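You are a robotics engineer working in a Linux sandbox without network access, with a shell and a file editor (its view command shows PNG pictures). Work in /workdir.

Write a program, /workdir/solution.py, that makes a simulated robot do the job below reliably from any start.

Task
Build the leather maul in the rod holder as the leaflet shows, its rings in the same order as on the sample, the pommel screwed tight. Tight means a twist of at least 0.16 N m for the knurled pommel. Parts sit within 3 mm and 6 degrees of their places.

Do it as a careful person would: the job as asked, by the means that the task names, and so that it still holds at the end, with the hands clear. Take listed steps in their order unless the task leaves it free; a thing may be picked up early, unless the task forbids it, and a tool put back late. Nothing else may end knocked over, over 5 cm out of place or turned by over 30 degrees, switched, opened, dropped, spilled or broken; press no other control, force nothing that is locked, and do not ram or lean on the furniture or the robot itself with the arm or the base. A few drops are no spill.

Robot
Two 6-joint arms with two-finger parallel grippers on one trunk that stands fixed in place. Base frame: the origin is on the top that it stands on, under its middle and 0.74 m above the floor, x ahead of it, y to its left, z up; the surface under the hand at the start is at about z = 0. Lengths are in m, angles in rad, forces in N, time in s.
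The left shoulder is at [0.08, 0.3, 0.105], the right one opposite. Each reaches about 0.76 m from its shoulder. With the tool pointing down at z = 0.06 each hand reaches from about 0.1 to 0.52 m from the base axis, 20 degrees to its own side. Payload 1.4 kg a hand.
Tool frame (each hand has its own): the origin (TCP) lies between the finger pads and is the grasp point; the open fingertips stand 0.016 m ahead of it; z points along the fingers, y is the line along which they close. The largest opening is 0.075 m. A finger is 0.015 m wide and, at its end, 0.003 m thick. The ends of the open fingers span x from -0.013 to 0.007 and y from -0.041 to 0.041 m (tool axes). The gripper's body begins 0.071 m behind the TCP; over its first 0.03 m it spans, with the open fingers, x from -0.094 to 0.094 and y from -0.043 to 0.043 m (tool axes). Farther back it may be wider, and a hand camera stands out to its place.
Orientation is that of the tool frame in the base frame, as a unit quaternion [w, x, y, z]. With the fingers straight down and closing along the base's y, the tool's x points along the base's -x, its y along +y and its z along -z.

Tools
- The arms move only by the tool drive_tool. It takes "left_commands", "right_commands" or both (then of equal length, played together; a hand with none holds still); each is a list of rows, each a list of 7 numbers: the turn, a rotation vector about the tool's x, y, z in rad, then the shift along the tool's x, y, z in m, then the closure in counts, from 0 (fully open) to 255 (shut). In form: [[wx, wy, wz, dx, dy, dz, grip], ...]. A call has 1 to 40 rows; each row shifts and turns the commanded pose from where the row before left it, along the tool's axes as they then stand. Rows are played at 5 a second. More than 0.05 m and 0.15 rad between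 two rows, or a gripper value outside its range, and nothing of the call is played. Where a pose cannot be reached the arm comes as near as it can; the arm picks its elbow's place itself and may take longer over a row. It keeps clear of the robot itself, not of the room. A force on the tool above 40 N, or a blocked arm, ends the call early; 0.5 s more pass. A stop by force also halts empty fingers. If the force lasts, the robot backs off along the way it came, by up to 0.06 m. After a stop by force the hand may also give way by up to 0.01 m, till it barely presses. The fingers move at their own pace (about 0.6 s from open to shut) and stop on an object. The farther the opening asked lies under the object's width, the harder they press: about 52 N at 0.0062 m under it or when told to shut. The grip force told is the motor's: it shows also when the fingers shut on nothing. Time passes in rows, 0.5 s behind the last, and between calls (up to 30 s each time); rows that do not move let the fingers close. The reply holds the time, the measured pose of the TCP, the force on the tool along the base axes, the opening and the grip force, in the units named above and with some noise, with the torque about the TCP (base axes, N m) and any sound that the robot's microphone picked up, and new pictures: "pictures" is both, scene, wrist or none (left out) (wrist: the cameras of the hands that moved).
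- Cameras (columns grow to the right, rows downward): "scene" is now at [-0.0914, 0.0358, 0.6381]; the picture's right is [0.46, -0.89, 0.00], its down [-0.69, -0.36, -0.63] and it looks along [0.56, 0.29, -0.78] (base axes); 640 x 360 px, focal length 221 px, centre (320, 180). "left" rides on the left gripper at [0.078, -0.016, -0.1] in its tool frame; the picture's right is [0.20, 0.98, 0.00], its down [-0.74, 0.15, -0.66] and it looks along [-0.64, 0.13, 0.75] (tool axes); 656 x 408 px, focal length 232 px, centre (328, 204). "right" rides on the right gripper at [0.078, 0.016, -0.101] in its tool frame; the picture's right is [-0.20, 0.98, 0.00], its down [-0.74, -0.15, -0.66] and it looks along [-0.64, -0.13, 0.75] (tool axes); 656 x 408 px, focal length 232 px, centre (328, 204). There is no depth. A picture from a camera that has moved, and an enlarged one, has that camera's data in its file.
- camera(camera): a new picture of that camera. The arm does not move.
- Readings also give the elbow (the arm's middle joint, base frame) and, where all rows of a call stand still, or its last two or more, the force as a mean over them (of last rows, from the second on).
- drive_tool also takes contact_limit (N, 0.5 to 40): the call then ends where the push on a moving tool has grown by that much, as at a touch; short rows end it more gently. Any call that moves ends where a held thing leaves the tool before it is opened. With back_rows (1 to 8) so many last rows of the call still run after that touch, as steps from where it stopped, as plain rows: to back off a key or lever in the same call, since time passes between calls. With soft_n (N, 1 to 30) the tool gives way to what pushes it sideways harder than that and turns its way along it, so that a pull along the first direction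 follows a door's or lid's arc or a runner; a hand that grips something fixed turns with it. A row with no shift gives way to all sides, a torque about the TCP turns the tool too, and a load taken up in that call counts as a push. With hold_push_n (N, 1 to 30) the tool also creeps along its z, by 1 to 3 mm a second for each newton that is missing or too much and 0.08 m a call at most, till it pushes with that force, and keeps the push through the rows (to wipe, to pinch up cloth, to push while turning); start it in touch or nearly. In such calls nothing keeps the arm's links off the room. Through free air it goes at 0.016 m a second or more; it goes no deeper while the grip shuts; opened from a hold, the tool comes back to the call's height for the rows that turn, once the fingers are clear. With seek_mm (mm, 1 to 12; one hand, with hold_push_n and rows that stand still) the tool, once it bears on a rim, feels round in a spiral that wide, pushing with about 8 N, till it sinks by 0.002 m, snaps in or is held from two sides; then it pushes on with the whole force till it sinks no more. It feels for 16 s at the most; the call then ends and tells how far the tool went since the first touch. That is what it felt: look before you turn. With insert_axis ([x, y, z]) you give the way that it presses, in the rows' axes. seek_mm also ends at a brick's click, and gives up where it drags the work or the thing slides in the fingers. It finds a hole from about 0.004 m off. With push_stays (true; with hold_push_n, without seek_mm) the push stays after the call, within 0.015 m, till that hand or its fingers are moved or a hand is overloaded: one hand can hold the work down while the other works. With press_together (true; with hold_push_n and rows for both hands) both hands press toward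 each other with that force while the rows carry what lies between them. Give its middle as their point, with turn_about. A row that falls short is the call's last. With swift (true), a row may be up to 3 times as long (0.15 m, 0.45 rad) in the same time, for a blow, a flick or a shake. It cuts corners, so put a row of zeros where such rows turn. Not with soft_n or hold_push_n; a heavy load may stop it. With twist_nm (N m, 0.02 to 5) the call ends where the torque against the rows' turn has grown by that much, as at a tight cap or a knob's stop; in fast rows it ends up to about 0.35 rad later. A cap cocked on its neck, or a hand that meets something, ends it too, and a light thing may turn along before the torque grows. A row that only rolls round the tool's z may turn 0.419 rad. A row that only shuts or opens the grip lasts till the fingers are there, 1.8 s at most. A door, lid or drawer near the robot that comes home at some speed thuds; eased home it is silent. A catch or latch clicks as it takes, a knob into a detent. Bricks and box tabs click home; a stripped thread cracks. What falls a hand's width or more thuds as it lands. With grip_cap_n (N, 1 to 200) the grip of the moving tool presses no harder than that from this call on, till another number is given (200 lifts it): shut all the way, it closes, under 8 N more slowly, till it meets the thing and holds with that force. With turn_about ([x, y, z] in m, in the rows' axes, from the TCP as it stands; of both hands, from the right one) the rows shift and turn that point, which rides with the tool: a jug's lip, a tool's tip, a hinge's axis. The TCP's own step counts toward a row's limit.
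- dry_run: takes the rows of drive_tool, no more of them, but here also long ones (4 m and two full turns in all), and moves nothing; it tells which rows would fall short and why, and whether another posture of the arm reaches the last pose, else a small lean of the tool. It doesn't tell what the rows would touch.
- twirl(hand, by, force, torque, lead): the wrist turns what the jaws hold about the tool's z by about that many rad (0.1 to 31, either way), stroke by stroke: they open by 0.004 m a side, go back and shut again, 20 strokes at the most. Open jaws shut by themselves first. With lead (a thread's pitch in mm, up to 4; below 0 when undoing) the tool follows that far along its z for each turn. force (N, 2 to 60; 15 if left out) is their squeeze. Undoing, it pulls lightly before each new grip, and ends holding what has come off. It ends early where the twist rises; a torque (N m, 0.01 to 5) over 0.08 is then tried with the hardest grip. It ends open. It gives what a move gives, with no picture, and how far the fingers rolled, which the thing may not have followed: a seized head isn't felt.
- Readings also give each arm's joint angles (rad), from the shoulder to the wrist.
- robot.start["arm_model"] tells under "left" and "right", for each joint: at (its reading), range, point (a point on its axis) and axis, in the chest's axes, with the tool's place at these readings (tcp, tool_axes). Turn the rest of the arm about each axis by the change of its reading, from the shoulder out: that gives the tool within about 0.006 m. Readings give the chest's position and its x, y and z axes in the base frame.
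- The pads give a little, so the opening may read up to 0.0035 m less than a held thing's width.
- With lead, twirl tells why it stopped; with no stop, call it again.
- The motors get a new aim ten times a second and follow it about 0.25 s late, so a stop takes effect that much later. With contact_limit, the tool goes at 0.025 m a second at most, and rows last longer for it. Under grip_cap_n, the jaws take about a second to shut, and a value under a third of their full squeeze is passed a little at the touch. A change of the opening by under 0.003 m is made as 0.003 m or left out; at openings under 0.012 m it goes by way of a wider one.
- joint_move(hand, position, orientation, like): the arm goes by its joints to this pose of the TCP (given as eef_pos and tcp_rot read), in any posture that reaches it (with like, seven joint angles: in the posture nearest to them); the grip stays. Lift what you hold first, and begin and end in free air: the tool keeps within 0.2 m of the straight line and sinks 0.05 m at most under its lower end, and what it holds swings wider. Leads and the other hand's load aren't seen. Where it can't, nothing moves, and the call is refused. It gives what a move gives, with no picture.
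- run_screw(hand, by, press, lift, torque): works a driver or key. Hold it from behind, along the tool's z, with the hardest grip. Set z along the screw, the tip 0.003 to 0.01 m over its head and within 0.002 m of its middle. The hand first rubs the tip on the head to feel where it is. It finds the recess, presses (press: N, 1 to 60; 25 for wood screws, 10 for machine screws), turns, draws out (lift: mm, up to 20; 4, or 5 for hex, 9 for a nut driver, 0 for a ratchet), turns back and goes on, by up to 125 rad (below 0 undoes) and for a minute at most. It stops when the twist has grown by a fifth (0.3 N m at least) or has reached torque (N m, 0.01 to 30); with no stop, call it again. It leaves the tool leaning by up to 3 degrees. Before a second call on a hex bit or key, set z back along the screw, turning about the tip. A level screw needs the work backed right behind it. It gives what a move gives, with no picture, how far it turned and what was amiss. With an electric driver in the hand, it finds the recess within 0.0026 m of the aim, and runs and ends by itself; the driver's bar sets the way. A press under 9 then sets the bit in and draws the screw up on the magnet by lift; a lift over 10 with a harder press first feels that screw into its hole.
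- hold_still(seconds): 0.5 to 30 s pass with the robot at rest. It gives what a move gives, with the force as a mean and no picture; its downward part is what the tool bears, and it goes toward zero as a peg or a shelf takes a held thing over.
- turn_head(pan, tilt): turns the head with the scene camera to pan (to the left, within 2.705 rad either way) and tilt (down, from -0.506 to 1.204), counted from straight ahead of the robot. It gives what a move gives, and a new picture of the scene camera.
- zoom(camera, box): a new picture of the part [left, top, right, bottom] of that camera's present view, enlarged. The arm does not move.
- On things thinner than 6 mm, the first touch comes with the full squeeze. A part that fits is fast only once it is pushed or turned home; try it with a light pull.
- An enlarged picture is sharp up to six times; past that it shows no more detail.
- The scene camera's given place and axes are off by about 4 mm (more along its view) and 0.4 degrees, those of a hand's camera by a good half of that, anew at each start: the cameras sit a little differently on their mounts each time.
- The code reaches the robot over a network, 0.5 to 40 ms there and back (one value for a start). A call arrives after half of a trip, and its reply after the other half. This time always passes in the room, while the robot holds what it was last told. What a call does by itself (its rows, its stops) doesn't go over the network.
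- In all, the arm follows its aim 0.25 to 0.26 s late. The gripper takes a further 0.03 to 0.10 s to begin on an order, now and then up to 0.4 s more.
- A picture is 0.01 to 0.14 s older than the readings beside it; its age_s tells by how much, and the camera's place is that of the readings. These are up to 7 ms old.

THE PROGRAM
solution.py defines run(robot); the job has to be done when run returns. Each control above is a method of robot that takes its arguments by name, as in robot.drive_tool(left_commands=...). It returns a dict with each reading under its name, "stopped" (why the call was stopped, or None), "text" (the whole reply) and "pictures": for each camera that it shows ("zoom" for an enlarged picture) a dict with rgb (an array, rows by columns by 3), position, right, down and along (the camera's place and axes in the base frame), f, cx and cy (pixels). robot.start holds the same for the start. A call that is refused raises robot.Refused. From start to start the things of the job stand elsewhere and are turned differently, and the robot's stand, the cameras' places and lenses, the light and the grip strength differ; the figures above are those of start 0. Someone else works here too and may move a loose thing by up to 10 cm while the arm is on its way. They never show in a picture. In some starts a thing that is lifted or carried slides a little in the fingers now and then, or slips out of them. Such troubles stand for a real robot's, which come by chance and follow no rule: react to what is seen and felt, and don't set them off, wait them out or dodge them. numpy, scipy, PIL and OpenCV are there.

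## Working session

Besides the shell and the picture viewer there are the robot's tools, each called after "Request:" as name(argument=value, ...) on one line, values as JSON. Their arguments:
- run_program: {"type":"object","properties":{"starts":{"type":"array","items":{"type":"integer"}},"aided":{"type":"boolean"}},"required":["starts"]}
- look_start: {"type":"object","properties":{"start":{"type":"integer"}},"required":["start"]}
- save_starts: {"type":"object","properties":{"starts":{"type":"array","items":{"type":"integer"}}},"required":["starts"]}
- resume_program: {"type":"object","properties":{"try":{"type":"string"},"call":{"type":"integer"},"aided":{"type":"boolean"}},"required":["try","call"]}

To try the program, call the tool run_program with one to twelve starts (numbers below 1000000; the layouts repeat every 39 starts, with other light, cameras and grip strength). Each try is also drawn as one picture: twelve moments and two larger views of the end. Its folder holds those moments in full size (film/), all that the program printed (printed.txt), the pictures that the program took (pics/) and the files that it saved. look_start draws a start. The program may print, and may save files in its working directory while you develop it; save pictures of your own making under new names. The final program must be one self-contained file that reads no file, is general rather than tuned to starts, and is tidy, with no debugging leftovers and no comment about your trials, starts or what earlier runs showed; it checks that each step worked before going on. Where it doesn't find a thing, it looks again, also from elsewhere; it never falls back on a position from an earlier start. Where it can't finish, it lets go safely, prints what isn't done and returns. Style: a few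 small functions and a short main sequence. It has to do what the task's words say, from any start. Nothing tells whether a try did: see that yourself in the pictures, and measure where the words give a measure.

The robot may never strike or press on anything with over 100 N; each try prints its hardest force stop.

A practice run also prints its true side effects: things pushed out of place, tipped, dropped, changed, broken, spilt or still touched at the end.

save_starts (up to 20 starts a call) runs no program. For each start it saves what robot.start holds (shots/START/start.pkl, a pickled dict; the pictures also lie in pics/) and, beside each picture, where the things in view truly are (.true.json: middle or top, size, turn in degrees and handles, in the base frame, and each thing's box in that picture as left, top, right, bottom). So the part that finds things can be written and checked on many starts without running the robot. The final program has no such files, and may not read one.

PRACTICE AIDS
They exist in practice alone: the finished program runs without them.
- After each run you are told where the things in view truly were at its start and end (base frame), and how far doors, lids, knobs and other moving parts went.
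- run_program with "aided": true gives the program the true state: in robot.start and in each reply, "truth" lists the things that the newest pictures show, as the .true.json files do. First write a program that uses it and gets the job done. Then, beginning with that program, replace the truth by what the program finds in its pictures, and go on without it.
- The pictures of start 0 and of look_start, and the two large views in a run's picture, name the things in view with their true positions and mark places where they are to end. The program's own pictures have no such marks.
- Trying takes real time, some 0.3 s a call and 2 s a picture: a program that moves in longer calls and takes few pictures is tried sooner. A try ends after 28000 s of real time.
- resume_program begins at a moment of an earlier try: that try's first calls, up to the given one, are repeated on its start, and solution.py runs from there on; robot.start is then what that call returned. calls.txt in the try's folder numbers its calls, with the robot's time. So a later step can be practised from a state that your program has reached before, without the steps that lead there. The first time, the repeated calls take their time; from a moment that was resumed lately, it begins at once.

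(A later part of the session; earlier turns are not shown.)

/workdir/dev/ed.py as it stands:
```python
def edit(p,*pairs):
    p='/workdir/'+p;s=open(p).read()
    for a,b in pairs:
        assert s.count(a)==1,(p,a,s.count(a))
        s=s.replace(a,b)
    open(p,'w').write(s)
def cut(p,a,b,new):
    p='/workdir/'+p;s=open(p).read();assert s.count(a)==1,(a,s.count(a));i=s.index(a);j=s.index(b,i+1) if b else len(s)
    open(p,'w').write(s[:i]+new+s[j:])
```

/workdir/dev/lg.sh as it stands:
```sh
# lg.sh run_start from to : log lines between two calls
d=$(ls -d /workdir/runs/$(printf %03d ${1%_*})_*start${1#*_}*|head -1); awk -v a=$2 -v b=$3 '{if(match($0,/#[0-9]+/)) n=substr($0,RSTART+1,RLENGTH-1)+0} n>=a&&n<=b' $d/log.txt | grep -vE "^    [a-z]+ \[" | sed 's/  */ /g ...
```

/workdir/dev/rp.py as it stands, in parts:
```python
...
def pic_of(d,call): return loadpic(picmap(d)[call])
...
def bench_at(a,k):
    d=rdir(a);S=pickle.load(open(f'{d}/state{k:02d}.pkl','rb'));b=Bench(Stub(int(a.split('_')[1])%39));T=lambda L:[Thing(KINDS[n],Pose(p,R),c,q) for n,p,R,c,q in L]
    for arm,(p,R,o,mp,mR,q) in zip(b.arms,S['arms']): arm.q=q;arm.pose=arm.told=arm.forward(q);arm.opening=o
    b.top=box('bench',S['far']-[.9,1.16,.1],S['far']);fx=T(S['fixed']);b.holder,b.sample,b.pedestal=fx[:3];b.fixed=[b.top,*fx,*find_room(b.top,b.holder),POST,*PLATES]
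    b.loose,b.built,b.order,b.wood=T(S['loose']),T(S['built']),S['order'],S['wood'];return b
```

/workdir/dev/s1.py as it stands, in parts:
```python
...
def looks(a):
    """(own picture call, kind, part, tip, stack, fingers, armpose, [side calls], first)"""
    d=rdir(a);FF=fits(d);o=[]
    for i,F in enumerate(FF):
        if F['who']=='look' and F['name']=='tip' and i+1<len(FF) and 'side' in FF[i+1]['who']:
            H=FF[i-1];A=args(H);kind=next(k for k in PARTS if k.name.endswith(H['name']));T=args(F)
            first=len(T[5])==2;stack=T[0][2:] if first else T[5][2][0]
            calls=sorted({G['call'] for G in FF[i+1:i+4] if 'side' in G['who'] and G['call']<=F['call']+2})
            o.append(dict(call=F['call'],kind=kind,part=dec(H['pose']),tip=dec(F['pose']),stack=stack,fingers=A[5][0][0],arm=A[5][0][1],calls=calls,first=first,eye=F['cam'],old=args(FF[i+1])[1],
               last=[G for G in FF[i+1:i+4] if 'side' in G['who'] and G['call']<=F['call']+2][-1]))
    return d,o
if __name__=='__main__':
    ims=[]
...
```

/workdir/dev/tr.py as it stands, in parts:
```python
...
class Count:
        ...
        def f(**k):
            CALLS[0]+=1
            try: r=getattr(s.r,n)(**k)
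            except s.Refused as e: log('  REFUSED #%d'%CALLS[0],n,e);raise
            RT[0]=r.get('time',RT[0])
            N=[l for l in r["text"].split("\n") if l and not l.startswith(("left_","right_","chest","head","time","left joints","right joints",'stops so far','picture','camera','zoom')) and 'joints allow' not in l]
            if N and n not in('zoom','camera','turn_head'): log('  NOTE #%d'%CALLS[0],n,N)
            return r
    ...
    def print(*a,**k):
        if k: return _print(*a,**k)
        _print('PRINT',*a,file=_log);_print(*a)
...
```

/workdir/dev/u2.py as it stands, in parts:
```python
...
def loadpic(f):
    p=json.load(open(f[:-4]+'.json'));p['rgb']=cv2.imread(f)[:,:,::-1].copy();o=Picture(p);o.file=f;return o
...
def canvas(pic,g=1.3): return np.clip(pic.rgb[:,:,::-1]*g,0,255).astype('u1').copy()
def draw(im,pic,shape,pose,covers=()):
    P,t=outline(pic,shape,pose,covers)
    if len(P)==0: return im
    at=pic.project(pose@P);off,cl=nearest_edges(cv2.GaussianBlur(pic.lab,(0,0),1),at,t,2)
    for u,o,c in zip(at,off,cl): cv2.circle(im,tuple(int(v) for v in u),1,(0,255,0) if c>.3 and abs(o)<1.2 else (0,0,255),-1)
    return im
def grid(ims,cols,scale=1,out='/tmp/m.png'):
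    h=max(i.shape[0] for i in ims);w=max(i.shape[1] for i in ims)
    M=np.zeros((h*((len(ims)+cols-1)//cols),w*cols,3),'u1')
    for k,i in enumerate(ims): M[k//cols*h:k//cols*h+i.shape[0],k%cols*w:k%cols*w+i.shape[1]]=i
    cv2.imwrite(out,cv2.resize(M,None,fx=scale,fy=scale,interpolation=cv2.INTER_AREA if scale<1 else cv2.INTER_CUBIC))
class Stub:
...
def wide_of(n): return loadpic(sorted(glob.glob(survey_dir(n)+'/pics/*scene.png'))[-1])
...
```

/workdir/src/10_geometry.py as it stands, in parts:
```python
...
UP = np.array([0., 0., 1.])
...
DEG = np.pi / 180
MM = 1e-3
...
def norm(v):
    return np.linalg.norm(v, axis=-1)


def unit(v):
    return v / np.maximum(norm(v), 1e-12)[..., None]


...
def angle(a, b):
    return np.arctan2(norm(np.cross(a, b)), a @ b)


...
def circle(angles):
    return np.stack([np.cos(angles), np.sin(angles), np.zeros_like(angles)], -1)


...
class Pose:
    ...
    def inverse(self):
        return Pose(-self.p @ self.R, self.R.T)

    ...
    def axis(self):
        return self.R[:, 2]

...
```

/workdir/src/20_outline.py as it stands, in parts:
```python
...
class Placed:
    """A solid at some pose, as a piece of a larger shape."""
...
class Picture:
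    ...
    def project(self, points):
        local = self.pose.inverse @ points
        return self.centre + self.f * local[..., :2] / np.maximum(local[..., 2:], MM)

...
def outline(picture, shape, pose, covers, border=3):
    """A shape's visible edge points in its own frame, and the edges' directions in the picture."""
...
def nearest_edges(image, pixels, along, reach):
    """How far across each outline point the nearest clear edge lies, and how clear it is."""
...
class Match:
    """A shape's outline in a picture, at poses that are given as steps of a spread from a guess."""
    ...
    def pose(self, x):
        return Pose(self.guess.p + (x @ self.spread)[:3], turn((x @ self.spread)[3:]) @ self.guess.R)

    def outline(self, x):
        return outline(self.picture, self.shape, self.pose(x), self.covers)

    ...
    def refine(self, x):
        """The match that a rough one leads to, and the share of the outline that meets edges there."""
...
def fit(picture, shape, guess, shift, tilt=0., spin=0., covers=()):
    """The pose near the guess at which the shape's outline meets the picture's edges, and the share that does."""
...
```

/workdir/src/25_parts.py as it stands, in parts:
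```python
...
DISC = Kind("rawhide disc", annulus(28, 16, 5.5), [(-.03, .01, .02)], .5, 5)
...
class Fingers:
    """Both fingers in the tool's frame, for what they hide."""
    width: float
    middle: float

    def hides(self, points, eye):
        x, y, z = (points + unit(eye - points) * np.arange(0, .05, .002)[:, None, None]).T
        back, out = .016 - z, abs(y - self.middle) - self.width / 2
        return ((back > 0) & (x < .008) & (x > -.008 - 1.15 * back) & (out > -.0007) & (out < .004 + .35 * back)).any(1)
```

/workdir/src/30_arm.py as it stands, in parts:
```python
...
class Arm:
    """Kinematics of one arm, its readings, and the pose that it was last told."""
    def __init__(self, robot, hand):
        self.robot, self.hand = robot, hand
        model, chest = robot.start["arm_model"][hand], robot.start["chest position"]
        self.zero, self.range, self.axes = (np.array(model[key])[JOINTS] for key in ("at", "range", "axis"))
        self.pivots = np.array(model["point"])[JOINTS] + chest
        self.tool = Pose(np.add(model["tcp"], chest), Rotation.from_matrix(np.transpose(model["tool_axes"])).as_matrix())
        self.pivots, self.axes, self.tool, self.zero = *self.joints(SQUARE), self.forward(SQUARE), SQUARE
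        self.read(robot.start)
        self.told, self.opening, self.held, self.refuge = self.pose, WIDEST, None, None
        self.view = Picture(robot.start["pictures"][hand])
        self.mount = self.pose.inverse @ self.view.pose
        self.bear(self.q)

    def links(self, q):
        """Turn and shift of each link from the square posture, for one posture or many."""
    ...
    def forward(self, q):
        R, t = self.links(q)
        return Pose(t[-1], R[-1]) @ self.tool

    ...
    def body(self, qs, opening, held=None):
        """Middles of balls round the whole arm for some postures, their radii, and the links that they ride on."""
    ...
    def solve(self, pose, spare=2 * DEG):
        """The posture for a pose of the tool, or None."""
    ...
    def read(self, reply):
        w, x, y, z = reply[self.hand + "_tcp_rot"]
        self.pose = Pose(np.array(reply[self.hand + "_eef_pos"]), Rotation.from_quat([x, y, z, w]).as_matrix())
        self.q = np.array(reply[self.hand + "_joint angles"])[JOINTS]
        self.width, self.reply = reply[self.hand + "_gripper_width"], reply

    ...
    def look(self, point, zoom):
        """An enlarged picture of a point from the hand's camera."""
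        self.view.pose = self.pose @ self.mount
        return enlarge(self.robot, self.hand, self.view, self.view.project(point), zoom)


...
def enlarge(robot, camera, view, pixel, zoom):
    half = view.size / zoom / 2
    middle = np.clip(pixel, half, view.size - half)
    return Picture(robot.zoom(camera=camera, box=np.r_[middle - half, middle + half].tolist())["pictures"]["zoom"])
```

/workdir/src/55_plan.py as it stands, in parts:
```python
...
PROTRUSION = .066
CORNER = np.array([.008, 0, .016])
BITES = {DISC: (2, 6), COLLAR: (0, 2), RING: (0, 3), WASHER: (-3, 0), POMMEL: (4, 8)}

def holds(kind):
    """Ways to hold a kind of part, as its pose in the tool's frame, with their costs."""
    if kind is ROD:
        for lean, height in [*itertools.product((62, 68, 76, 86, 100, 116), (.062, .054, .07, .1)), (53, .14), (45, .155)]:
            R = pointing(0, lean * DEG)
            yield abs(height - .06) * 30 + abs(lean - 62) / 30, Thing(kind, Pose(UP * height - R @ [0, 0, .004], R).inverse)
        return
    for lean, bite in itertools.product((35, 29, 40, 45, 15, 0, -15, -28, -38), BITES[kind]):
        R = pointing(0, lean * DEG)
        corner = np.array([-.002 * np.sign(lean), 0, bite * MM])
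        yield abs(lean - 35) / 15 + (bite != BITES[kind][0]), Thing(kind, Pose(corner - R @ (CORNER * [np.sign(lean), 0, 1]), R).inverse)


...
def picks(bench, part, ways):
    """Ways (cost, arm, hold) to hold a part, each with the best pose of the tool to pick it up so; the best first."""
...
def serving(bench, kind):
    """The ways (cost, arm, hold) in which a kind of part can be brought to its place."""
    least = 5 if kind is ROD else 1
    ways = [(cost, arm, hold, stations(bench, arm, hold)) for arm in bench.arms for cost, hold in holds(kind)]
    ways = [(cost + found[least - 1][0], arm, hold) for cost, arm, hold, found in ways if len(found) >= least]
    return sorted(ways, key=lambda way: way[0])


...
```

View /tmp/m.png

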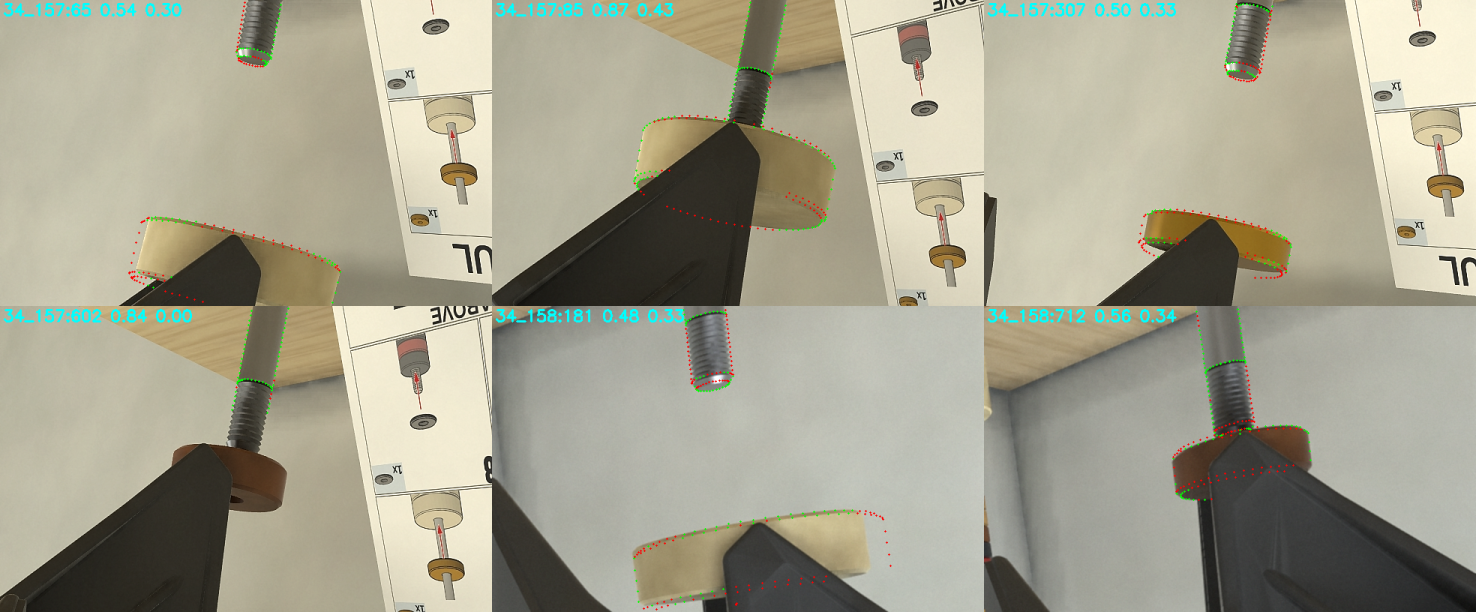

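```bash
cd /workdir/dev; python - <<'E'
from ed import *
edit('src/25_parts.py',('''    """Both fingers in the tool's frame, for what they hide."""
    width: float
    middle: float
''','''    """Both fingers in the tool's frame."""
    width: float
    middle: float

    def edges(self, eye):
        """The outline of the nearer finger's end."""
        corners = np.array([[8, 0, -14], [8, 0, 16], [-8, 0, 16], [-36, 0, -8.3]]) * MM
        corners[:, 1] = self.middle + np.sign(eye[1]) * (self.width / 2 + MM)
        return np.linspace(corners[:-1], corners[1:], 18)[1:-1].reshape(-1, 3), np.tile(unit(np.diff(corners, axis=0)), (16, 1))
'''))
E
sed -i 's/fingers=A\[5\]\[0\]\[0\],/fingers=A[5][0][0][0],/' s1.py; rm -f /tmp/m.png
python s1.py 34_157:63,305,755,599 34_158:174,179,277,710 34_165:64
```

```text
34_157 63 e disc 0.55 0.74 [  9.03   1.28 -18.82] range 5.3 [-2.05 -1.06  0.37] tilt 2.8 3.3
34_157 305 collar 0.63 0.76 [ 10.83  -2.31 -20.01] range 9.7 [-1.66 -0.87  0.34] tilt 2.3 3.4
34_158 174 e disc 0.58 0.62 [15.24 11.08 10.8 ] range 14.2 [-5.08  1.    1.59] tilt 2.9 1.0
34_158 179 e disc 0.62 0.62 [17.93  9.24 13.94] range 13.4 [-6.12  2.58  1.64] tilt 4.5 1.5
34_165 64 e disc 0.53 0.58 [ 17.81  -3.74 -14.56] range 4.0 [-3.8   1.54 -0.77] tilt 2.9 1.4
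```

View /tmp/m.png

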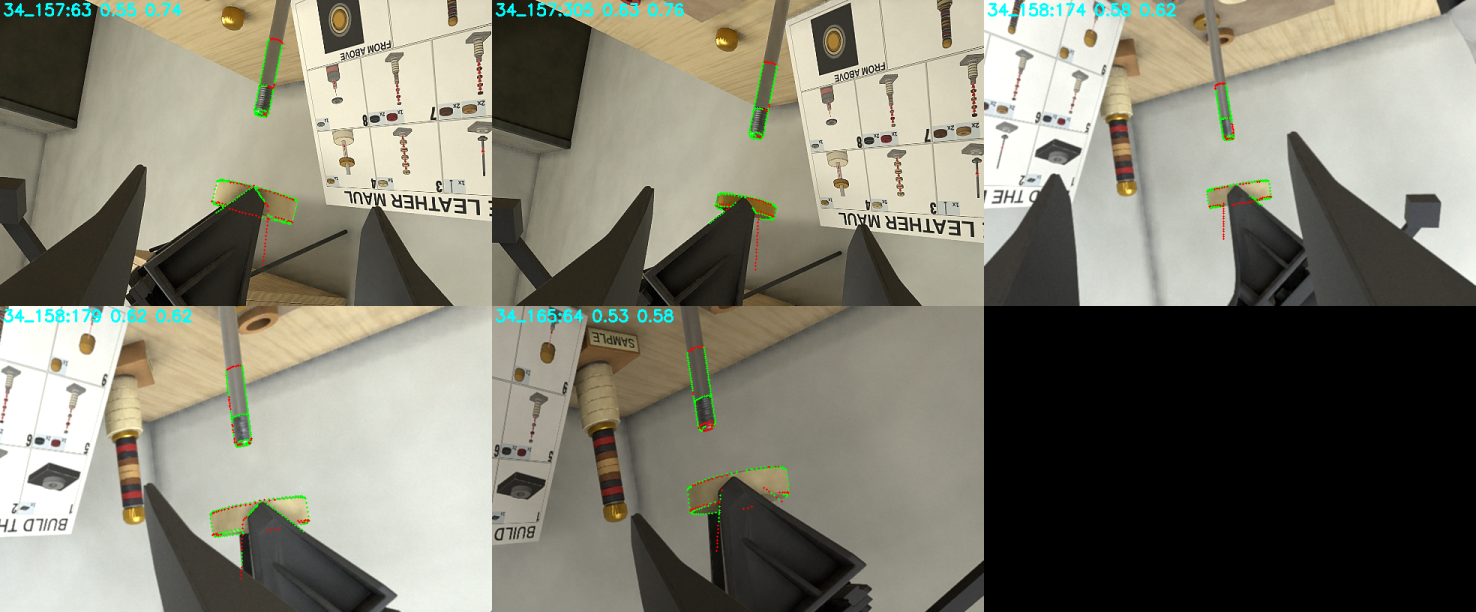

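```bash
cd /workdir/dev; cat > s2.py <<'E'
from s1 import *
ims=[]
for a in sys.argv[1:]:
    r,ns=a.split(':');d,L=looks(r);b=bench_at(r,1)
    for l in L:
        if str(l['call']) in ns.split(','):
            p=pic_of(d,l['calls'][-1]);tip,part=l['tip'],l['part'];side=l['old']
            shape=l['kind'].shape+[Placed(l['fingers'],part.inverse@l['arm'])];g=side@tip.inverse@part
            seen,q=fit(p,shape,g,.008,.03,.05);T=seen@part.inverse@l['arm']
            im=canvas(p);draw(im,p,shape,seen)
            for s in(-1,1):
                P=np.array([[8,0,-34],[8,0,16],[-8,0,16],[-54,0,-24]])*MM;P[:,1]=s*l['fingers'].width/2
                cv2.polylines(im,[p.project(T@P).astype('i4')],False,(255,255,0) if s*(T.inverse@p.pose.p)[1]>0 else (255,0,255),1)
            print(r,l['call'],q,(T.inverse@p.pose.p)*1e3,l['fingers'],(l['arm'].inverse@part).p*1e3)
            ims.append(im)
grid(ims,2,1.1)
E
python s2.py 34_157:83,84,600,601 34_158:711,716,717 34_165:76,77,78,79
```

```text
34_157 84 0.46946851330866224 [-22.51 304.01 -56.32] Fingers(width=0.0554, middle=np.float64(0.0003037414355109335)) [ 6.62  0.28 17.86]
34_157 601 0.3524751936771437 [-28.54 201.52 -30.2 ] Fingers(width=0.0304, middle=np.float64(-8.667510252214917e-05)) [ 4.61 -0.2  19.8 ]
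34_158 711 0.3733201388510063 [ -72.1  -336.76  -13.  ] Fingers(width=0.0317, middle=np.float64(-0.0029074788184603687)) [ 7.07 -2.82 17.09]
34_158 716 0.2718635663833462 [ -20.72 -383.15   26.9 ] Fingers(width=0.0317, middle=np.float64(-0.002758735989703667)) [ 6.39 -2.66 17.61]
34_165 77 0.6030249758715234 [-123.98 -295.46   27.65] Fingers(width=0.0514, middle=np.float64(-0.0007920269836880928)) [ 7.46 -1.22 16.9 ]
```

View /tmp/m.png

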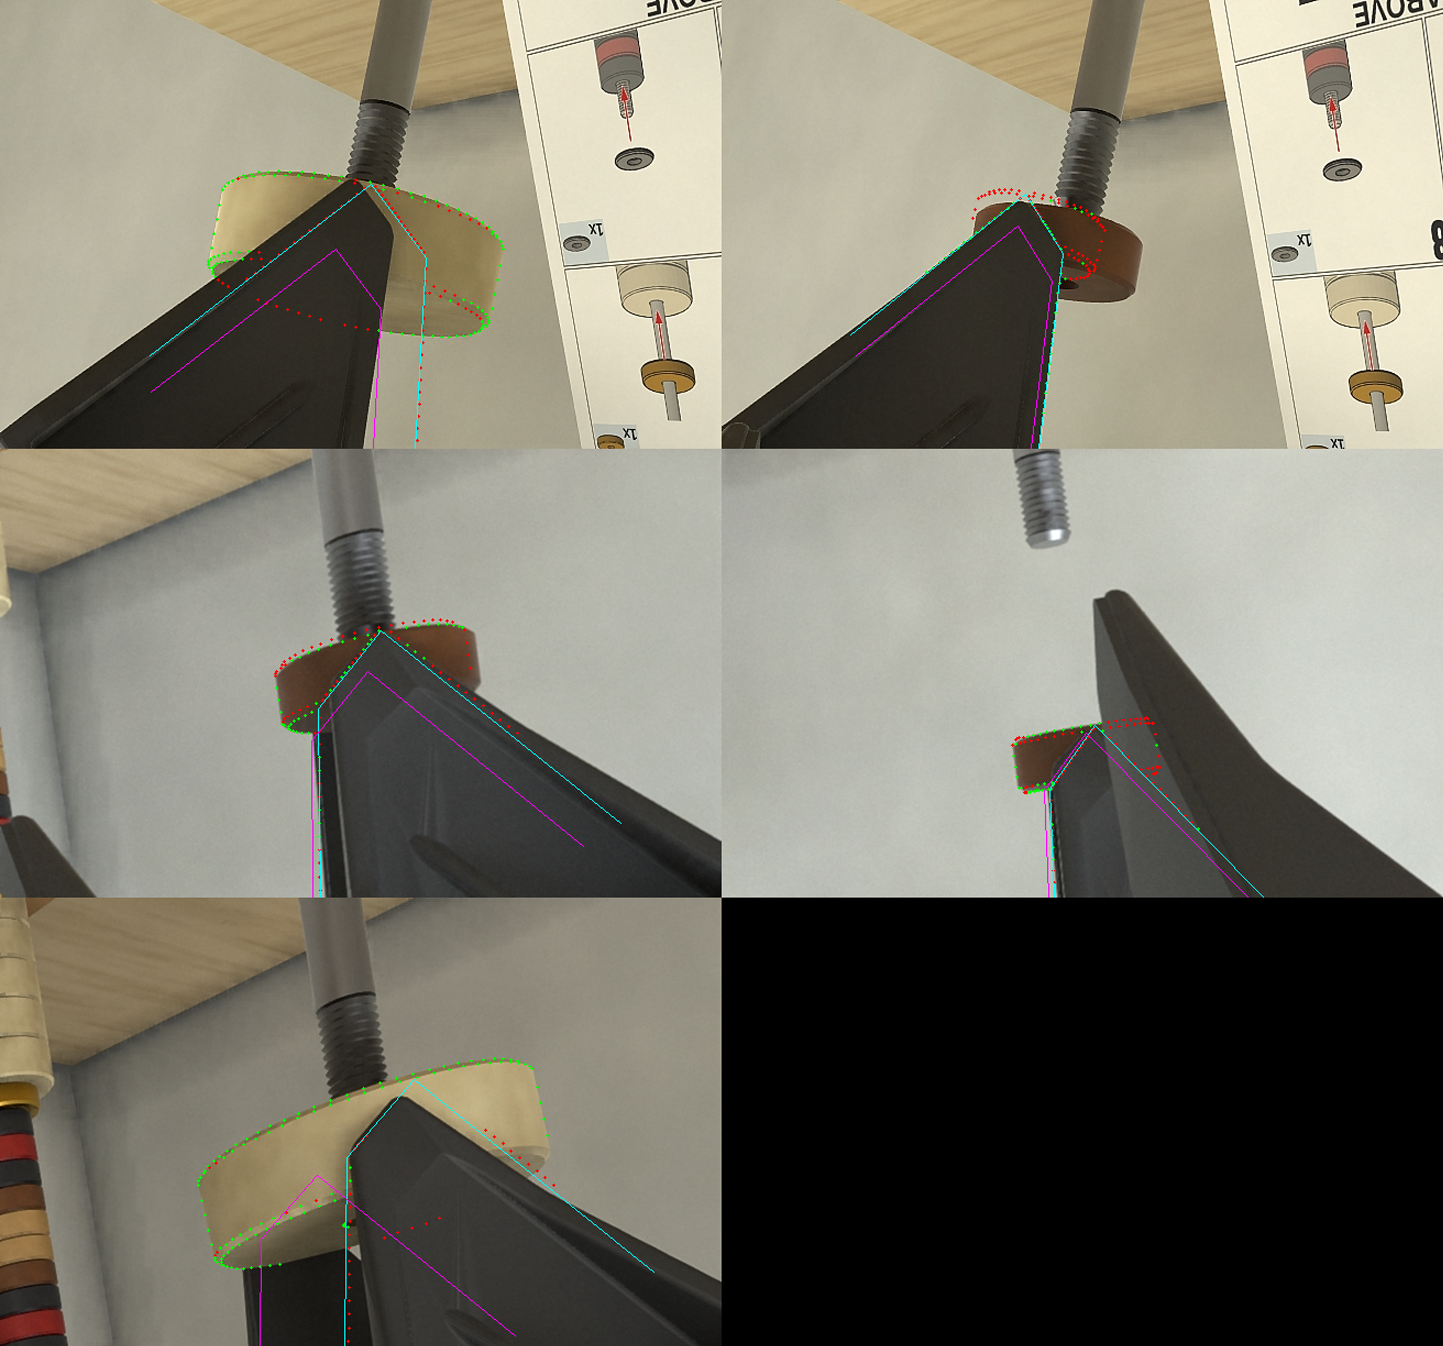

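```bash
cd /workdir/dev; ls ../runs/034_start157/pics | head -5; cat > s3.py <<'E'
from s1 import *
@dataclass
class Tips:
    width:float
    def edges(s,eye):
        c=np.array([[8,0,16],[-8,0,16],[-36,0,-8.3]])*MM;P=[];A=[]
        for y in(-1,1):
            c[:,1]=y*s.width/2
            P.append(np.linspace(c[:-1],c[1:],18)[1:-1].reshape(-1,3));A.append(np.tile(unit(np.diff(c,axis=0)),(16,1)))
        return np.vstack(P),np.vstack(A)
    def hides(s,p,e): return np.zeros(len(p),bool)
if __name__=='__main__':
  ims=[];D=[]
  for n in range(39):
    r=Stub(n)
    for h in('left','right'):
        a=Arm(r,h);pose,q=fit(a.view,[Tips(a.width)],a.pose,.003);d=(a.pose.inverse@pose.p);D.append(np.r_[d*1e3,d@a.mount.R*1e3,q,a.width*1e3])
        if n<3: im=cv2.resize(canvas(a.view,1.6),None,fx=3,fy=3,interpolation=cv2.INTER_CUBIC);P,_=outline(a.view,[Tips(a.width)],pose,());[cv2.circle(im,tuple((u*3).astype(int)),1,(0,255,0),-1) for u in a.view.project(pose@P)];ims.append(im[400:800,650:1350])
  D=np.array(D);print(D[:12]);print(D[::2].mean(0),D[::2].std(0));print(D[1::2].mean(0),D[1::2].std(0),np.sort(D[:,6])[:10]);grid(ims,2)
E
python s3.py
```

```text
000_left.json
000_left.png
000_right.json
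000_right.png
000_scene.json
[[ 6.11  2.28 -2.7   3.47 -2.4  -5.66  0.72 75.1 ]
 [ 7.29 -3.56 -0.22 -4.98 -4.69 -4.38  0.69 75.1 ]
 [ 4.24  4.26  1.91  5.03 -3.74 -0.7   0.72 75.  ]
 [ 4.53  2.54 -2.02  1.58 -2.41 -4.76  0.69 75.  ]
 [ 6.37 -0.67 -3.49  0.62 -2.51 -6.82  0.74 74.9 ]
 [ 6.48 -0.26 -3.56 -1.57 -2.41 -6.82  0.69 74.9 ]
 [ 5.03  1.81 -0.93  2.79 -2.82 -3.7   0.7  75.  ]
 [ 2.28 -0.15  1.53 -0.61 -2.66 -0.29  0.7  75.  ]
 [ 7.02  1.53 -3.42  2.92 -2.69 -6.89  0.68 75.  ]
 [ 4.87 -1.85 -2.76 -2.8  -1.5  -4.97  0.68 75.  ]
 [ 4.29  0.05 -1.4   0.92 -2.25 -3.8   0.71 74.9 ]
 [ 3.44  0.27 -0.28 -0.43 -2.4  -2.46  0.7  74.9 ]]
[ 4.88  0.07 -2.1   1.06 -2.21 -4.71  0.7  74.99] [1.65 1.49 2.08 1.53 1.05 2.42 0.02 0.07]
[ 5.07 -0.17 -0.97 -1.2  -3.08 -3.97  0.69 74.99] [1.6  1.55 2.04 1.61 1.26 2.23 0.03 0.07] [0.61 0.64 0.64 0.66 0.66 0.66 0.66 0.66 0.66 0.67]
```

View /tmp/m.png

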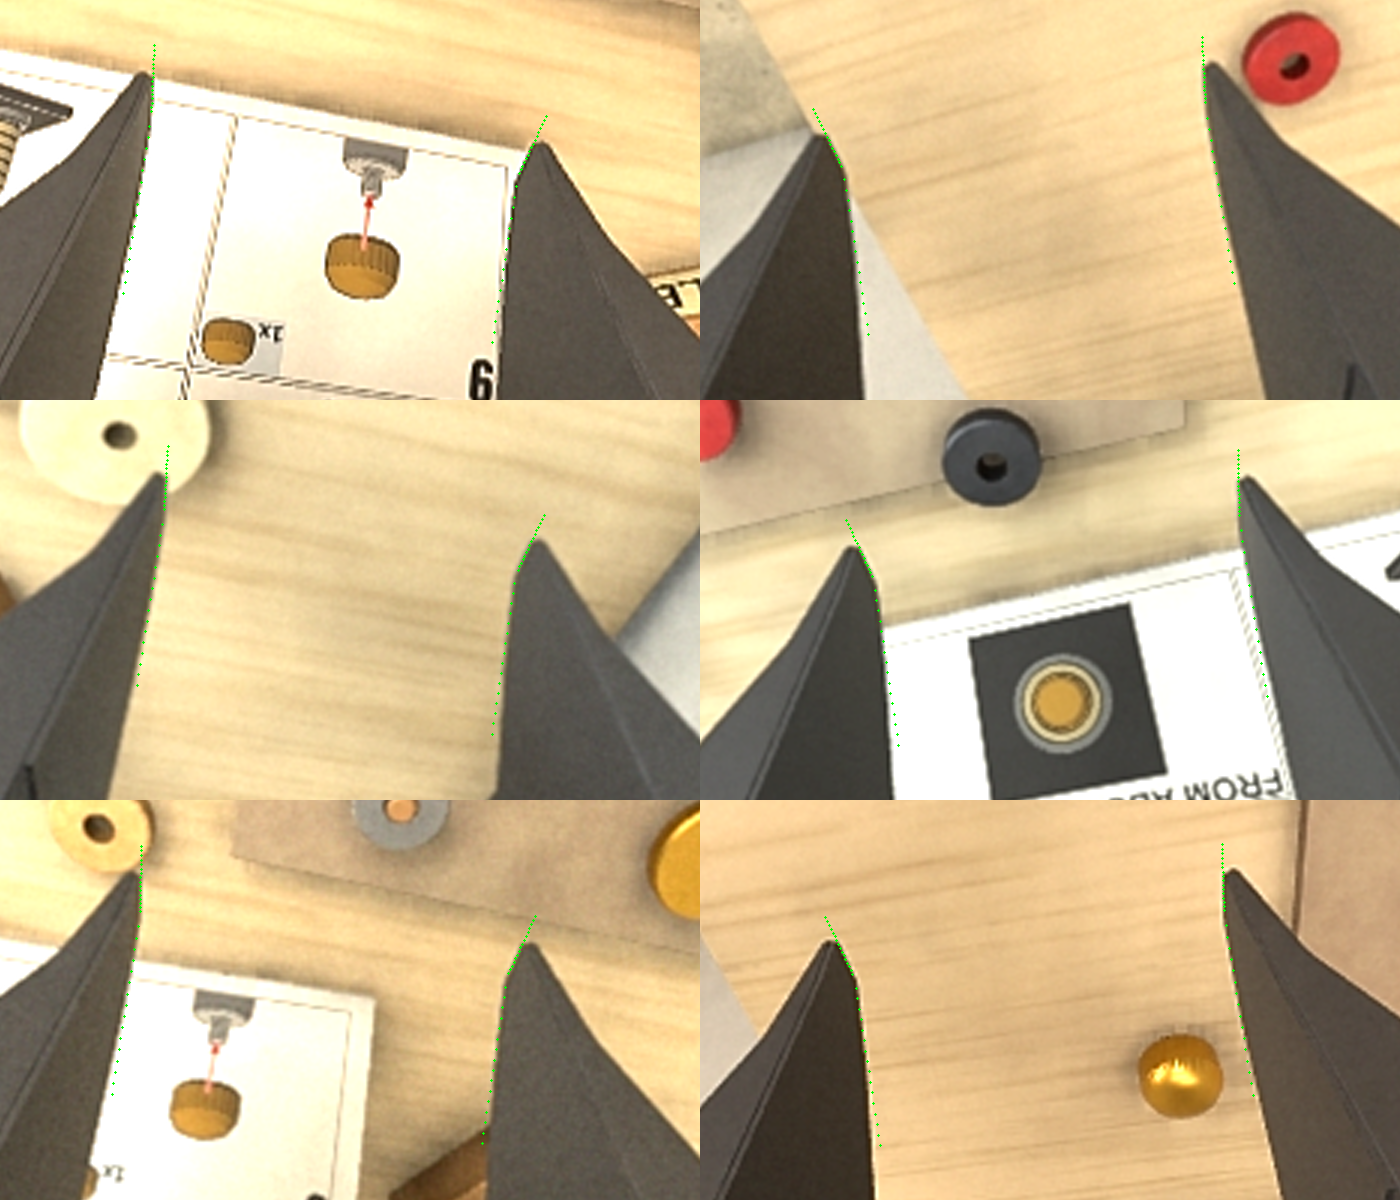

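```bash
cd /workdir/dev; cat > s4.py <<'E'
from s1 import *
from scipy.optimize import least_squares
@dataclass
class Tips:
    width:float
    c:object
    def edges(s,eye):
        c=(np.array([1,[-1,1][0],1])*s.c*MM,s.c*MM);P=[];A=[]
        for y,c in zip((-1,1),c):
            c=c+[0,y*s.width/2,0]
            P.append(np.linspace(c[:-1],c[1:],10)[1:-1].reshape(-1,3));A.append(np.tile(unit(np.diff(c,axis=0)),(8,1)))
        return np.vstack(P),np.vstack(A)
    def hides(s,p,e): return np.zeros(len(p),bool)
A=[Arm(Stub(n),h) for n in range(39) for h in('left','right')]
mk=lambda v:np.array([[7,v[0],-4],[v[1],v[2],16],[v[1],0,16],[v[3],0,16],[v[4],v[5],0]])
v=np.array([8.,7,3,-4,-26,0])
for it in range(7):
    F=[fit(a.view,[Tips(a.width,mk(v))],a.pose,.003) for a in A] if it in(0,3,6) else [(lambda m:(lambda x,q:(m.pose(x),q))(*m.refine((f[0].p-a.pose.p)/.003)))(Match(a.view,[Tips(a.width,mk(v))],a.pose,np.eye(3,6)*.003,())) for a,f in zip(A,F)]
    D=np.array([a.pose.inverse@f[0].p for a,f in zip(A,F)]);m=D.mean(0)
    print(v,m*1e3,D.std(0)*1e3,np.mean([f[1] for f in F]),np.min([f[1] for f in F]))
    obs=[]
    for a,d in zip(A,D):
        P,al=outline(a.view,[Tips(a.width,mk(v))],a.pose@Pose(d),());at=a.view.project(a.pose@(P+d));off,cl=nearest_edges(a.view.smooth,at,al,2);n=al[:,::-1]*[1,-1];obs.append((at+off[:,None]*n,n,cl))
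    def res(z):
        v=z[:6];R=[]
        for a,d,(t,n,cl) in zip(A,D-m,obs):
            P=Tips(a.width,mk(v)).edges(0)[0];R.append(((a.view.project(a.pose@(P+d))-t)*n).sum(1)*cl)
        return np.concatenate(R)
    if it<6: s=least_squares(res,v,loss='soft_l1',f_scale=.3);v=s.x;F=[(a.pose@Pose(d-m),0) for a,d in zip(A,D)];print('  rms',np.sqrt(np.mean(s.fun**2)))
ims=[]
for a,(pose,q) in list(zip(A,F))[:6]:
    im=cv2.resize(canvas(a.view,1.6),None,fx=3,fy=3,interpolation=cv2.INTER_CUBIC);P,_=outline(a.view,[Tips(a.width,mk(v))],pose,());[cv2.circle(im,tuple((u*3).astype(int)),1,(0,255,0),-1) for u in a.view.project(pose@P)];ims.append(im[420:720,650:1350])
grid(ims,2)
for n in(157,158,165,164):
    for h in('left','right'):
        a=Arm(Stub(n%39),h);p=loadpic(f'/workdir/runs/034_start{n}/pics/000_{h}.png');T=p.pose@a.mount.inverse
        print(n,h,a.mount.p*1e3,(T.inverse@fit(p,[Tips(.075,mk(v))],T,.003)[0].p)*1e3)
print(np.std([a.mount.p for a in A[::2]],0)*1e3)
E
python s4.py
```

```text
[  8.   7.   3.  -4. -26.   0.] [-1.34 -0.05 -1.3 ] [1.86 1.52 2.1 ] 0.7389095974435682 0.6360442365127186
  rms 0.5018885395237082
[  4.94   5.     3.17  -2.72 -16.25   0.1 ] [ 0.28 -0.03 -0.51] [1.86 1.53 2.08] 0.9011231945871581 0.7395457829827674
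  rms 0.40810514409966386
[  5.26   5.02   3.18  -3.3  -18.19   0.01] [ 0.19 -0.04 -0.5 ] [1.87 1.53 2.1 ] 0.9460538172749122 0.8122534313997514
  rms 0.40276930431319563
[  5.26   5.01   3.17  -3.46 -18.11  -0.01] [ 0.21 -0.04 -0.51] [1.87 1.53 2.1 ] 0.9467660673176328 0.812953953359638
  rms 0.4024197925439334
[  5.26   5.01   3.17  -3.48 -18.09  -0.01] [ 0.21 -0.04 -0.52] [1.87 1.53 2.1 ] 0.9467720516546024 0.8128293493600329
  rms 0.40244374965039387
[  5.26   5.01   3.17  -3.48 -18.08  -0.01] [ 0.21 -0.04 -0.51] [1.87 1.53 2.1 ] 0.9469221303809163 0.8127696367278411
  rms 0.40340871226957925
[  5.26   5.01   3.17  -3.48 -18.08  -0.01] [ 0.21 -0.04 -0.52] [1.87 1.53 2.1 ] 0.9467205003631372 0.8121788484172718
157 left [  78.06  -15.74 -100.69] [-2.7   1.32  3.98]
157 right [  78.2    15.95 -100.1 ] [ 5.01  0.32 -2.83]
158 left [  78.54  -16.49 -100.88] [ 1.35 -3.62 -0.1 ]
158 right [  77.77   16.34 -100.05] [-3.29 -1.31  1.81]
165 left [  78.67  -16.2  -100.7 ] [-3.18 -0.45  1.94]
165 right [  77.83   16.29 -100.26] [-2.02  1.46  4.79]
164 left [  77.94  -15.9  -100.88] [ 0.7   0.55 -0.02]
164 right [ 78.17  16.1  -99.83] [-0.69  3.25 -0.19]
[0.34 0.38 0.17]
```

View /tmp/m.png

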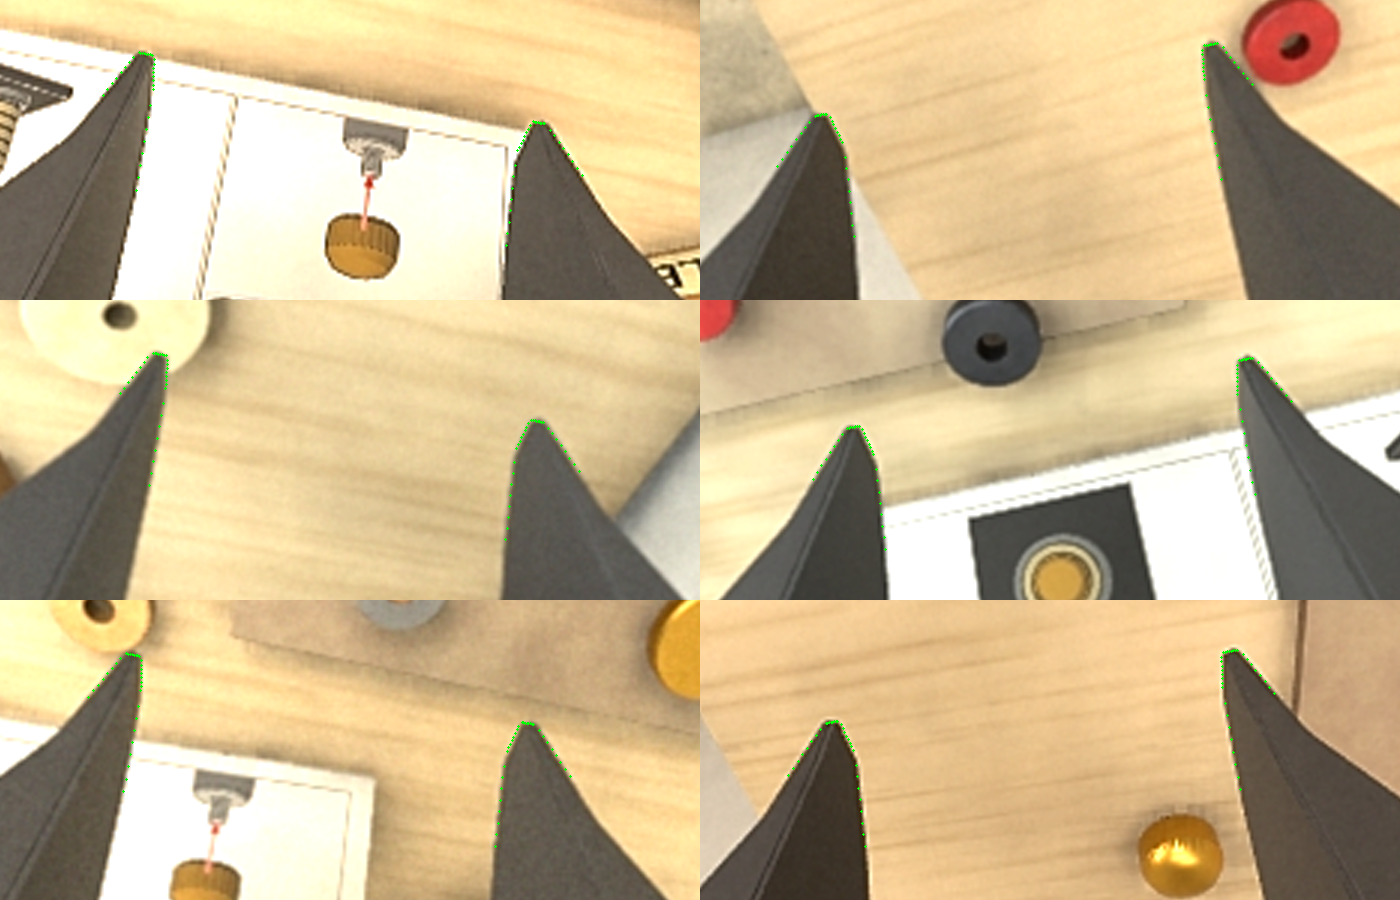

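```bash
cd /workdir/dev; python - <<'E'
from ed import *
cut('src/25_parts.py','@dataclass\nclass Fingers:',None,'''@dataclass
class Fingers:
    """Both fingers in the tool's frame."""
    width: float
    middle: float = 0.

    def edges(self, eye):
        """The outlines of their ends; from the side, of the nearer one alone."""
        sides = [side for side in (-1, 1) if side * (eye[1] - self.middle) > -self.width / 2]
        corners = np.array([(FINGER + [0, self.width / 2, 0]) * [1, side, 1] + [0, self.middle, 0] for side in sides])
        starts, ends = corners[:, :-1].reshape(-1, 3), corners[:, 1:].reshape(-1, 3)
        return np.linspace(starts, ends, 10)[1:-1].reshape(-1, 3), np.tile(unit(ends - starts), (8, 1))

    def hides(self, points, eye):
        x, y, z = (points + unit(eye - points) * np.arange(0, .05, .002)[:, None, None]).T
        back, out = .0165 - z, abs(y - self.middle) - self.width / 2
        return ((back > 0) & (x < .0055 + .1 * back) & (x > -.004 - back) & (out > -.0007) & (out < .004 + .25 * back)).any(1)
''')
edit('src/25_parts.py',('''TIP = [''','''FINGER = np.array([[7, 5.3, -4], [5, 3.2, 16], [5, 0, 16], [-3.5, 0, 16], [-18.1, 0, 0]]) * MM
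TIP = ['''))
edit('src/30_arm.py',('''        self.mount = self.pose.inverse @ self.view.pose
''','''        self.mount = self.pose.inverse @ self.view.pose
        fingers, quality = fit(self.view, [Fingers(self.width)], self.pose, .003)
        self.mount_error = self.pose.inverse @ fingers.p * (quality > .6)
'''),('''        """An enlarged picture of a point from the hand's camera."""
        self.view.pose = self.pose @ self.mount
        return enlarge(self.robot, self.hand, self.view, self.view.project(point), zoom)
''','''        """An enlarged picture of a point from the hand's camera, placed so that the fingers are where they are read."""
        self.view.pose = self.pose @ self.mount
        picture = enlarge(self.robot, self.hand, self.view, self.view.project(point), zoom)
        picture.pose += self.pose.R @ -self.mount_error
        return picture
'''))
edit('src/55_plan.py',('CORNER = np.array([.008, 0, .016])\n',''),('''Pose(corner - R @ (CORNER * [np.sign(lean), 0, 1]), R)''','''Pose(corner - R @ FINGER[2 + (lean <= 0)], R)'''))
E
grep -h "PICK\|TROUBLE" ../runs/034_start165/log.txt | tail -4; grep -h "PICK\|TROUBLE" ../runs/034_start164/log.txt | tail -4;  grep -h "PICK\|TROUBLE" ../runs/034_start158/log.txt | head -12; grep -h "NOTE.*reach" ../runs/034_start158/log.txt | cut -c1-200
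sed -n 1,3p ../runs/034_start165/calls.txt; ls ../runs/034_start165 | head -20
cat > s5.py <<'E'
from rp import *
for a,k in(('34_165',5),('34_164',5),('34_158',2),('34_158',3),('34_158',4),('34_157',3),('34_164',4)):
    b=bench_at(a,k);parts=[t for t in b.loose if t.kind is DISC];ways=serving(b,DISC)
    o=sorted([(c,i,p,arm,pose) for i,p in enumerate(parts) for c,arm,h,pose in picks(b,p,ways)],key=lambda t:t[0])
    if not o: o=sorted([(c,i,p,arm,pose) for i,p in enumerate(parts) for c,arm,h,pose in picks(b,p,[(c,A,h) for A in b.arms for c,h in holds(DISC)])],key=lambda t:t[0])
    c,_,p,arm,pose=o[0]
    for lift in(0,.055):
        q=arm.solve(pose+UP*lift);P,r,l=arm.body(q,.075);P=P[0];n,f=l<2,l>2;own=norm(P[n,None]-P[None,f])-r[n,None]-r[f];i,j=np.unravel_index(own.argmin(),own.shape)
        print(a,k,arm.hand,p.pose.p*1e3,'lean %.0f head %.0f'%(angle(pose.axis,-UP)/DEG,np.arctan2(*pose.axis[1::-1])/DEG),'own %.1f'%(own.min()*1e3),i,l[f][j],(arm.forward(q).inverse@P[f][j])*1e3,q/DEG)
E
python s5.py
```

```text
  PICK left [147.32 403.01   0.  ] lean 40 heading 105 [ 7.75  0.   18.82]
TROUBLE #271 a pose is out of reach
  PICK left [147.3  403.06   0.  ] lean 45 heading 105 [ 8.    0.   18.83]
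TROUBLE #284 a pose is out of reach
  PICK left [191.98 359.47   4.95] lean 48 heading -24 [ 7.75  0.   18.82]
TROUBLE #268 a pose is out of reach
  PICK left [191.96 359.47   4.95] lean 48 heading -24 [ 7.75  0.   18.82]
TROUBLE #281 a pose is out of reach
  PICK left [400.61 476.27   9.  ] lean 62 heading 74 [61.81  0.   36.86]
  PICK left [484.71 627.89   0.  ] lean 40 heading 30 [ 7.75  0.   18.82]
  PICK left [160.81 -36.3    0.  ] lean 40 heading -45 [ 7.75  0.   18.82]
TROUBLE #91 a pose is out of reach
  PICK left [284.49 422.8    9.  ] lean 40 heading 60 [ 7.75  0.   18.82]
  PICK left [160.81 -36.31   0.  ] lean 40 heading -45 [ 7.75  0.   18.82]
TROUBLE #149 a pose is out of reach
  PICK left [276.19 503.34   9.  ] lean 40 heading 45 [ 7.75  0.   18.82]
TROUBLE #176 the rawhide disc from the side cannot be made out
TROUBLE #181 the rawhide disc from the side cannot be made out
  PICK left [325.39 337.08   9.  ] lean 45 heading -30 [ 8.    0.   18.83]
  PICK left [160.81 -36.31   0.  ] lean 40 heading -45 [ 7.75  0.   18.82]
  NOTE #90 drive_tool ["left hand out of reach, approached as far as the arm can: row 2 (row 2: the arm would meet the robot's body; short by 0.004 m and 0.0 rad)"]
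  NOTE #148 drive_tool ["left hand out of reach, approached as far as the arm can: row 3 (row 3: the arm would meet the robot's body; short by 0.006 m and 0.0 rad)"]
  NOTE #249 drive_tool ["left hand out of reach, approached as far as the arm can: row 3 (row 3: the arm would meet the robot's body; short by 0.006 m and 0.0 rad)"]
1 1.9 s drive_tool
2 6.1 s drive_tool
3 8.6 s drive_tool
calls.txt
film
film.png
fits.pkl
log.txt
pics
printed.txt
solution.py
state00.pkl
state01.pkl
state02.pkl
state03.pkl
state04.pkl
state05.pkl
34_165 5 left [147.3  403.06   0.  ] lean 40 head 0 own -4.3 2 5 [ -8. -25. -83.] [-86.88 -38.34 157.06  58.67  50.07 -85.94]
34_165 5 left [147.3  403.06   0.  ] lean 40 head 0 own -3.0 2 5 [ -6.  -50.5 -49. ] [-86.88 -40.73 145.19  72.93  50.07 -85.94]
34_164 5 left [191.96 359.47   4.95] lean 48 head -24 own -0.5 2 5 [ -8. -25. -83.] [ -71.3   -33.69  157.56   62.35   42.12 -106.15]
34_164 5 left [191.96 359.47   4.95] lean 48 head -24 own -2.6 2 5 [ -6.  -50.5 -49. ] [ -71.3   -37.55  146.17   77.6    42.12 -106.15]
34_158 2 left [160.81 -36.31   0.  ] lean 40 head -60 own 126.8 5 3 [ -47.45   13.66 -238.94] [ 77.23  -1.09 138.05   4.33 100.97  13.37]
34_158 2 left [160.81 -36.31   0.  ] lean 40 head -60 own 122.3 2 5 [  85.  -16. -112.] [ 77.23  -7.13 129.65  18.77 100.97  13.37]
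34_158 3 left [160.81 -36.31   0.  ] lean 40 head -60 own 126.8 5 3 [ -47.45   13.66 -238.94] [ 77.23  -1.09 138.05   4.33 100.97  13.37]
34_158 3 left [160.81 -36.31   0.  ] lean 40 head -60 own 122.3 2 5 [  85.  -16. -112.] [ 77.23  -7.13 129.65  18.77 100.97  13.37]
34_158 4 left [180.43 616.81   0.  ] lean 40 head 75 own 108.9 2 5 [  85.  -16. -112.] [-67.31  -4.43 141.42   3.26  94.93   5.91]
34_158 4 left [180.43 616.81   0.  ] lean 40 head 75 own 101.7 2 5 [  85.  -16. -112.] [-67.31 -10.65 132.77  18.13  94.93   5.91]
34_157 3 right [124.55  86.87   0.  ] lean 40 head 75 own 143.9 6 3 [ -44.68   -5.69 -239.91] [ 81.95   6.94 129.76   3.5   94.47   5.33]
34_157 3 right [124.55  86.87   0.  ] lean 40 head 75 own 146.3 8 3 [ -44.68   -5.69 -239.91] [ 81.95   1.26 121.97  16.98  94.47   5.33]
34_164 4 left [292.37 393.58   9.  ] lean 40 head 30 own 27.6 2 5 [  85.  -16. -112.] [-18.07 -29.64 155.56  14.69  97.63   9.19]
34_164 4 left [292.37 393.58   9.  ] lean 40 head 30 own 19.5 2 5 [  85.  -16. -112.] [-18.07 -33.95 144.47  30.09  97.63   9.19]
```

```bash
cd /workdir/dev; sh lg.sh 34_158 84 93; sh lg.sh 34_158 143 150; python - <<'E'
from u2 import *
w=wide_of(2);im=cv2.resize(canvas(w,1.2),None,fx=2,fy=2)
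for x in np.arange(-.1,.21,.05):
    for y in np.arange(-.2,.21,.05): cv2.circle(im,tuple((w.project(np.array([x,y,0]))*2).astype(int)),2,(0,0,255) if abs(x)<.01 or abs(y)<.01 else (0,255,0),-1)
cv2.imwrite('/tmp/m.png',im)
E
```

```text
 glide #84 [-1.14 0.6 1.08] [-0.7 0.2 -1.4]
 fit #85 s landed disc q0.81 d [-0.04 0.09 0.88] tilt 0.0
 landed #85 True
STEP 2 rawhide disc None #85 sim 123 real 166
 PICK left [160.81 -36.3 0.] lean 40 heading -45 [7.75 0. 18.82]
 travel #86 left [152.9 -30.5 73.6] [3.49 -1.47 0.79]
 fit #87 l locate disc q0.66 d [-4.98 -4.8 5.95] tilt 1.8
 glide #88 [1.59 -2.94 2.58] [1.0 1.3 -1.0]
 fit #89 l locate disc q0.63 d [-2.23 0.29 -0.07] tilt 0.1
 NOTE #90 drive_tool ["left hand out of reach approached as far as the arm can: row 2 (row 2: the arm would me
TROUBLE #91 a pose is out of reach
PRINT Setback: a pose is out of reach.
 glide #92 [1.79 -0.24 3.38] [0.7 -0.3 -2.3]
 travel #93 left [315.1 259. 585.6] [2.22 -2.35 -0.41]
 fit #143 s landed disc q0.67 d [-0.05 0.14 0.21] tilt 0.0
 landed #143 True
STEP 3 rawhide disc None #143 sim 202 real 264
 PICK left [160.81 -36.31 0.] lean 40 heading -45 [7.75 0. 18.82]
 travel #144 left [153.9 -30.4 71.9] [2.49 -1.58 2.49]
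 fit #145 l locate disc q0.69 d [-5.05 -4.6 5.81] tilt 1.8
 glide #146 [1.63 -3.37 1.25] [1.2 1.3 -0.8]
 fit #147 l locate disc q0.63 d [-2.21 -0.05 0.19] tilt 0.0
 NOTE #148 drive_tool ["left hand out of reach approached as far as the arm can: row 3 (row 3: the arm would m
TROUBLE #149 a pose is out of reach
PRINT Setback: a pose is out of reach.
 glide #150 [0.23 -1.47 3.65] [0.9 0.1 -2.1]
```

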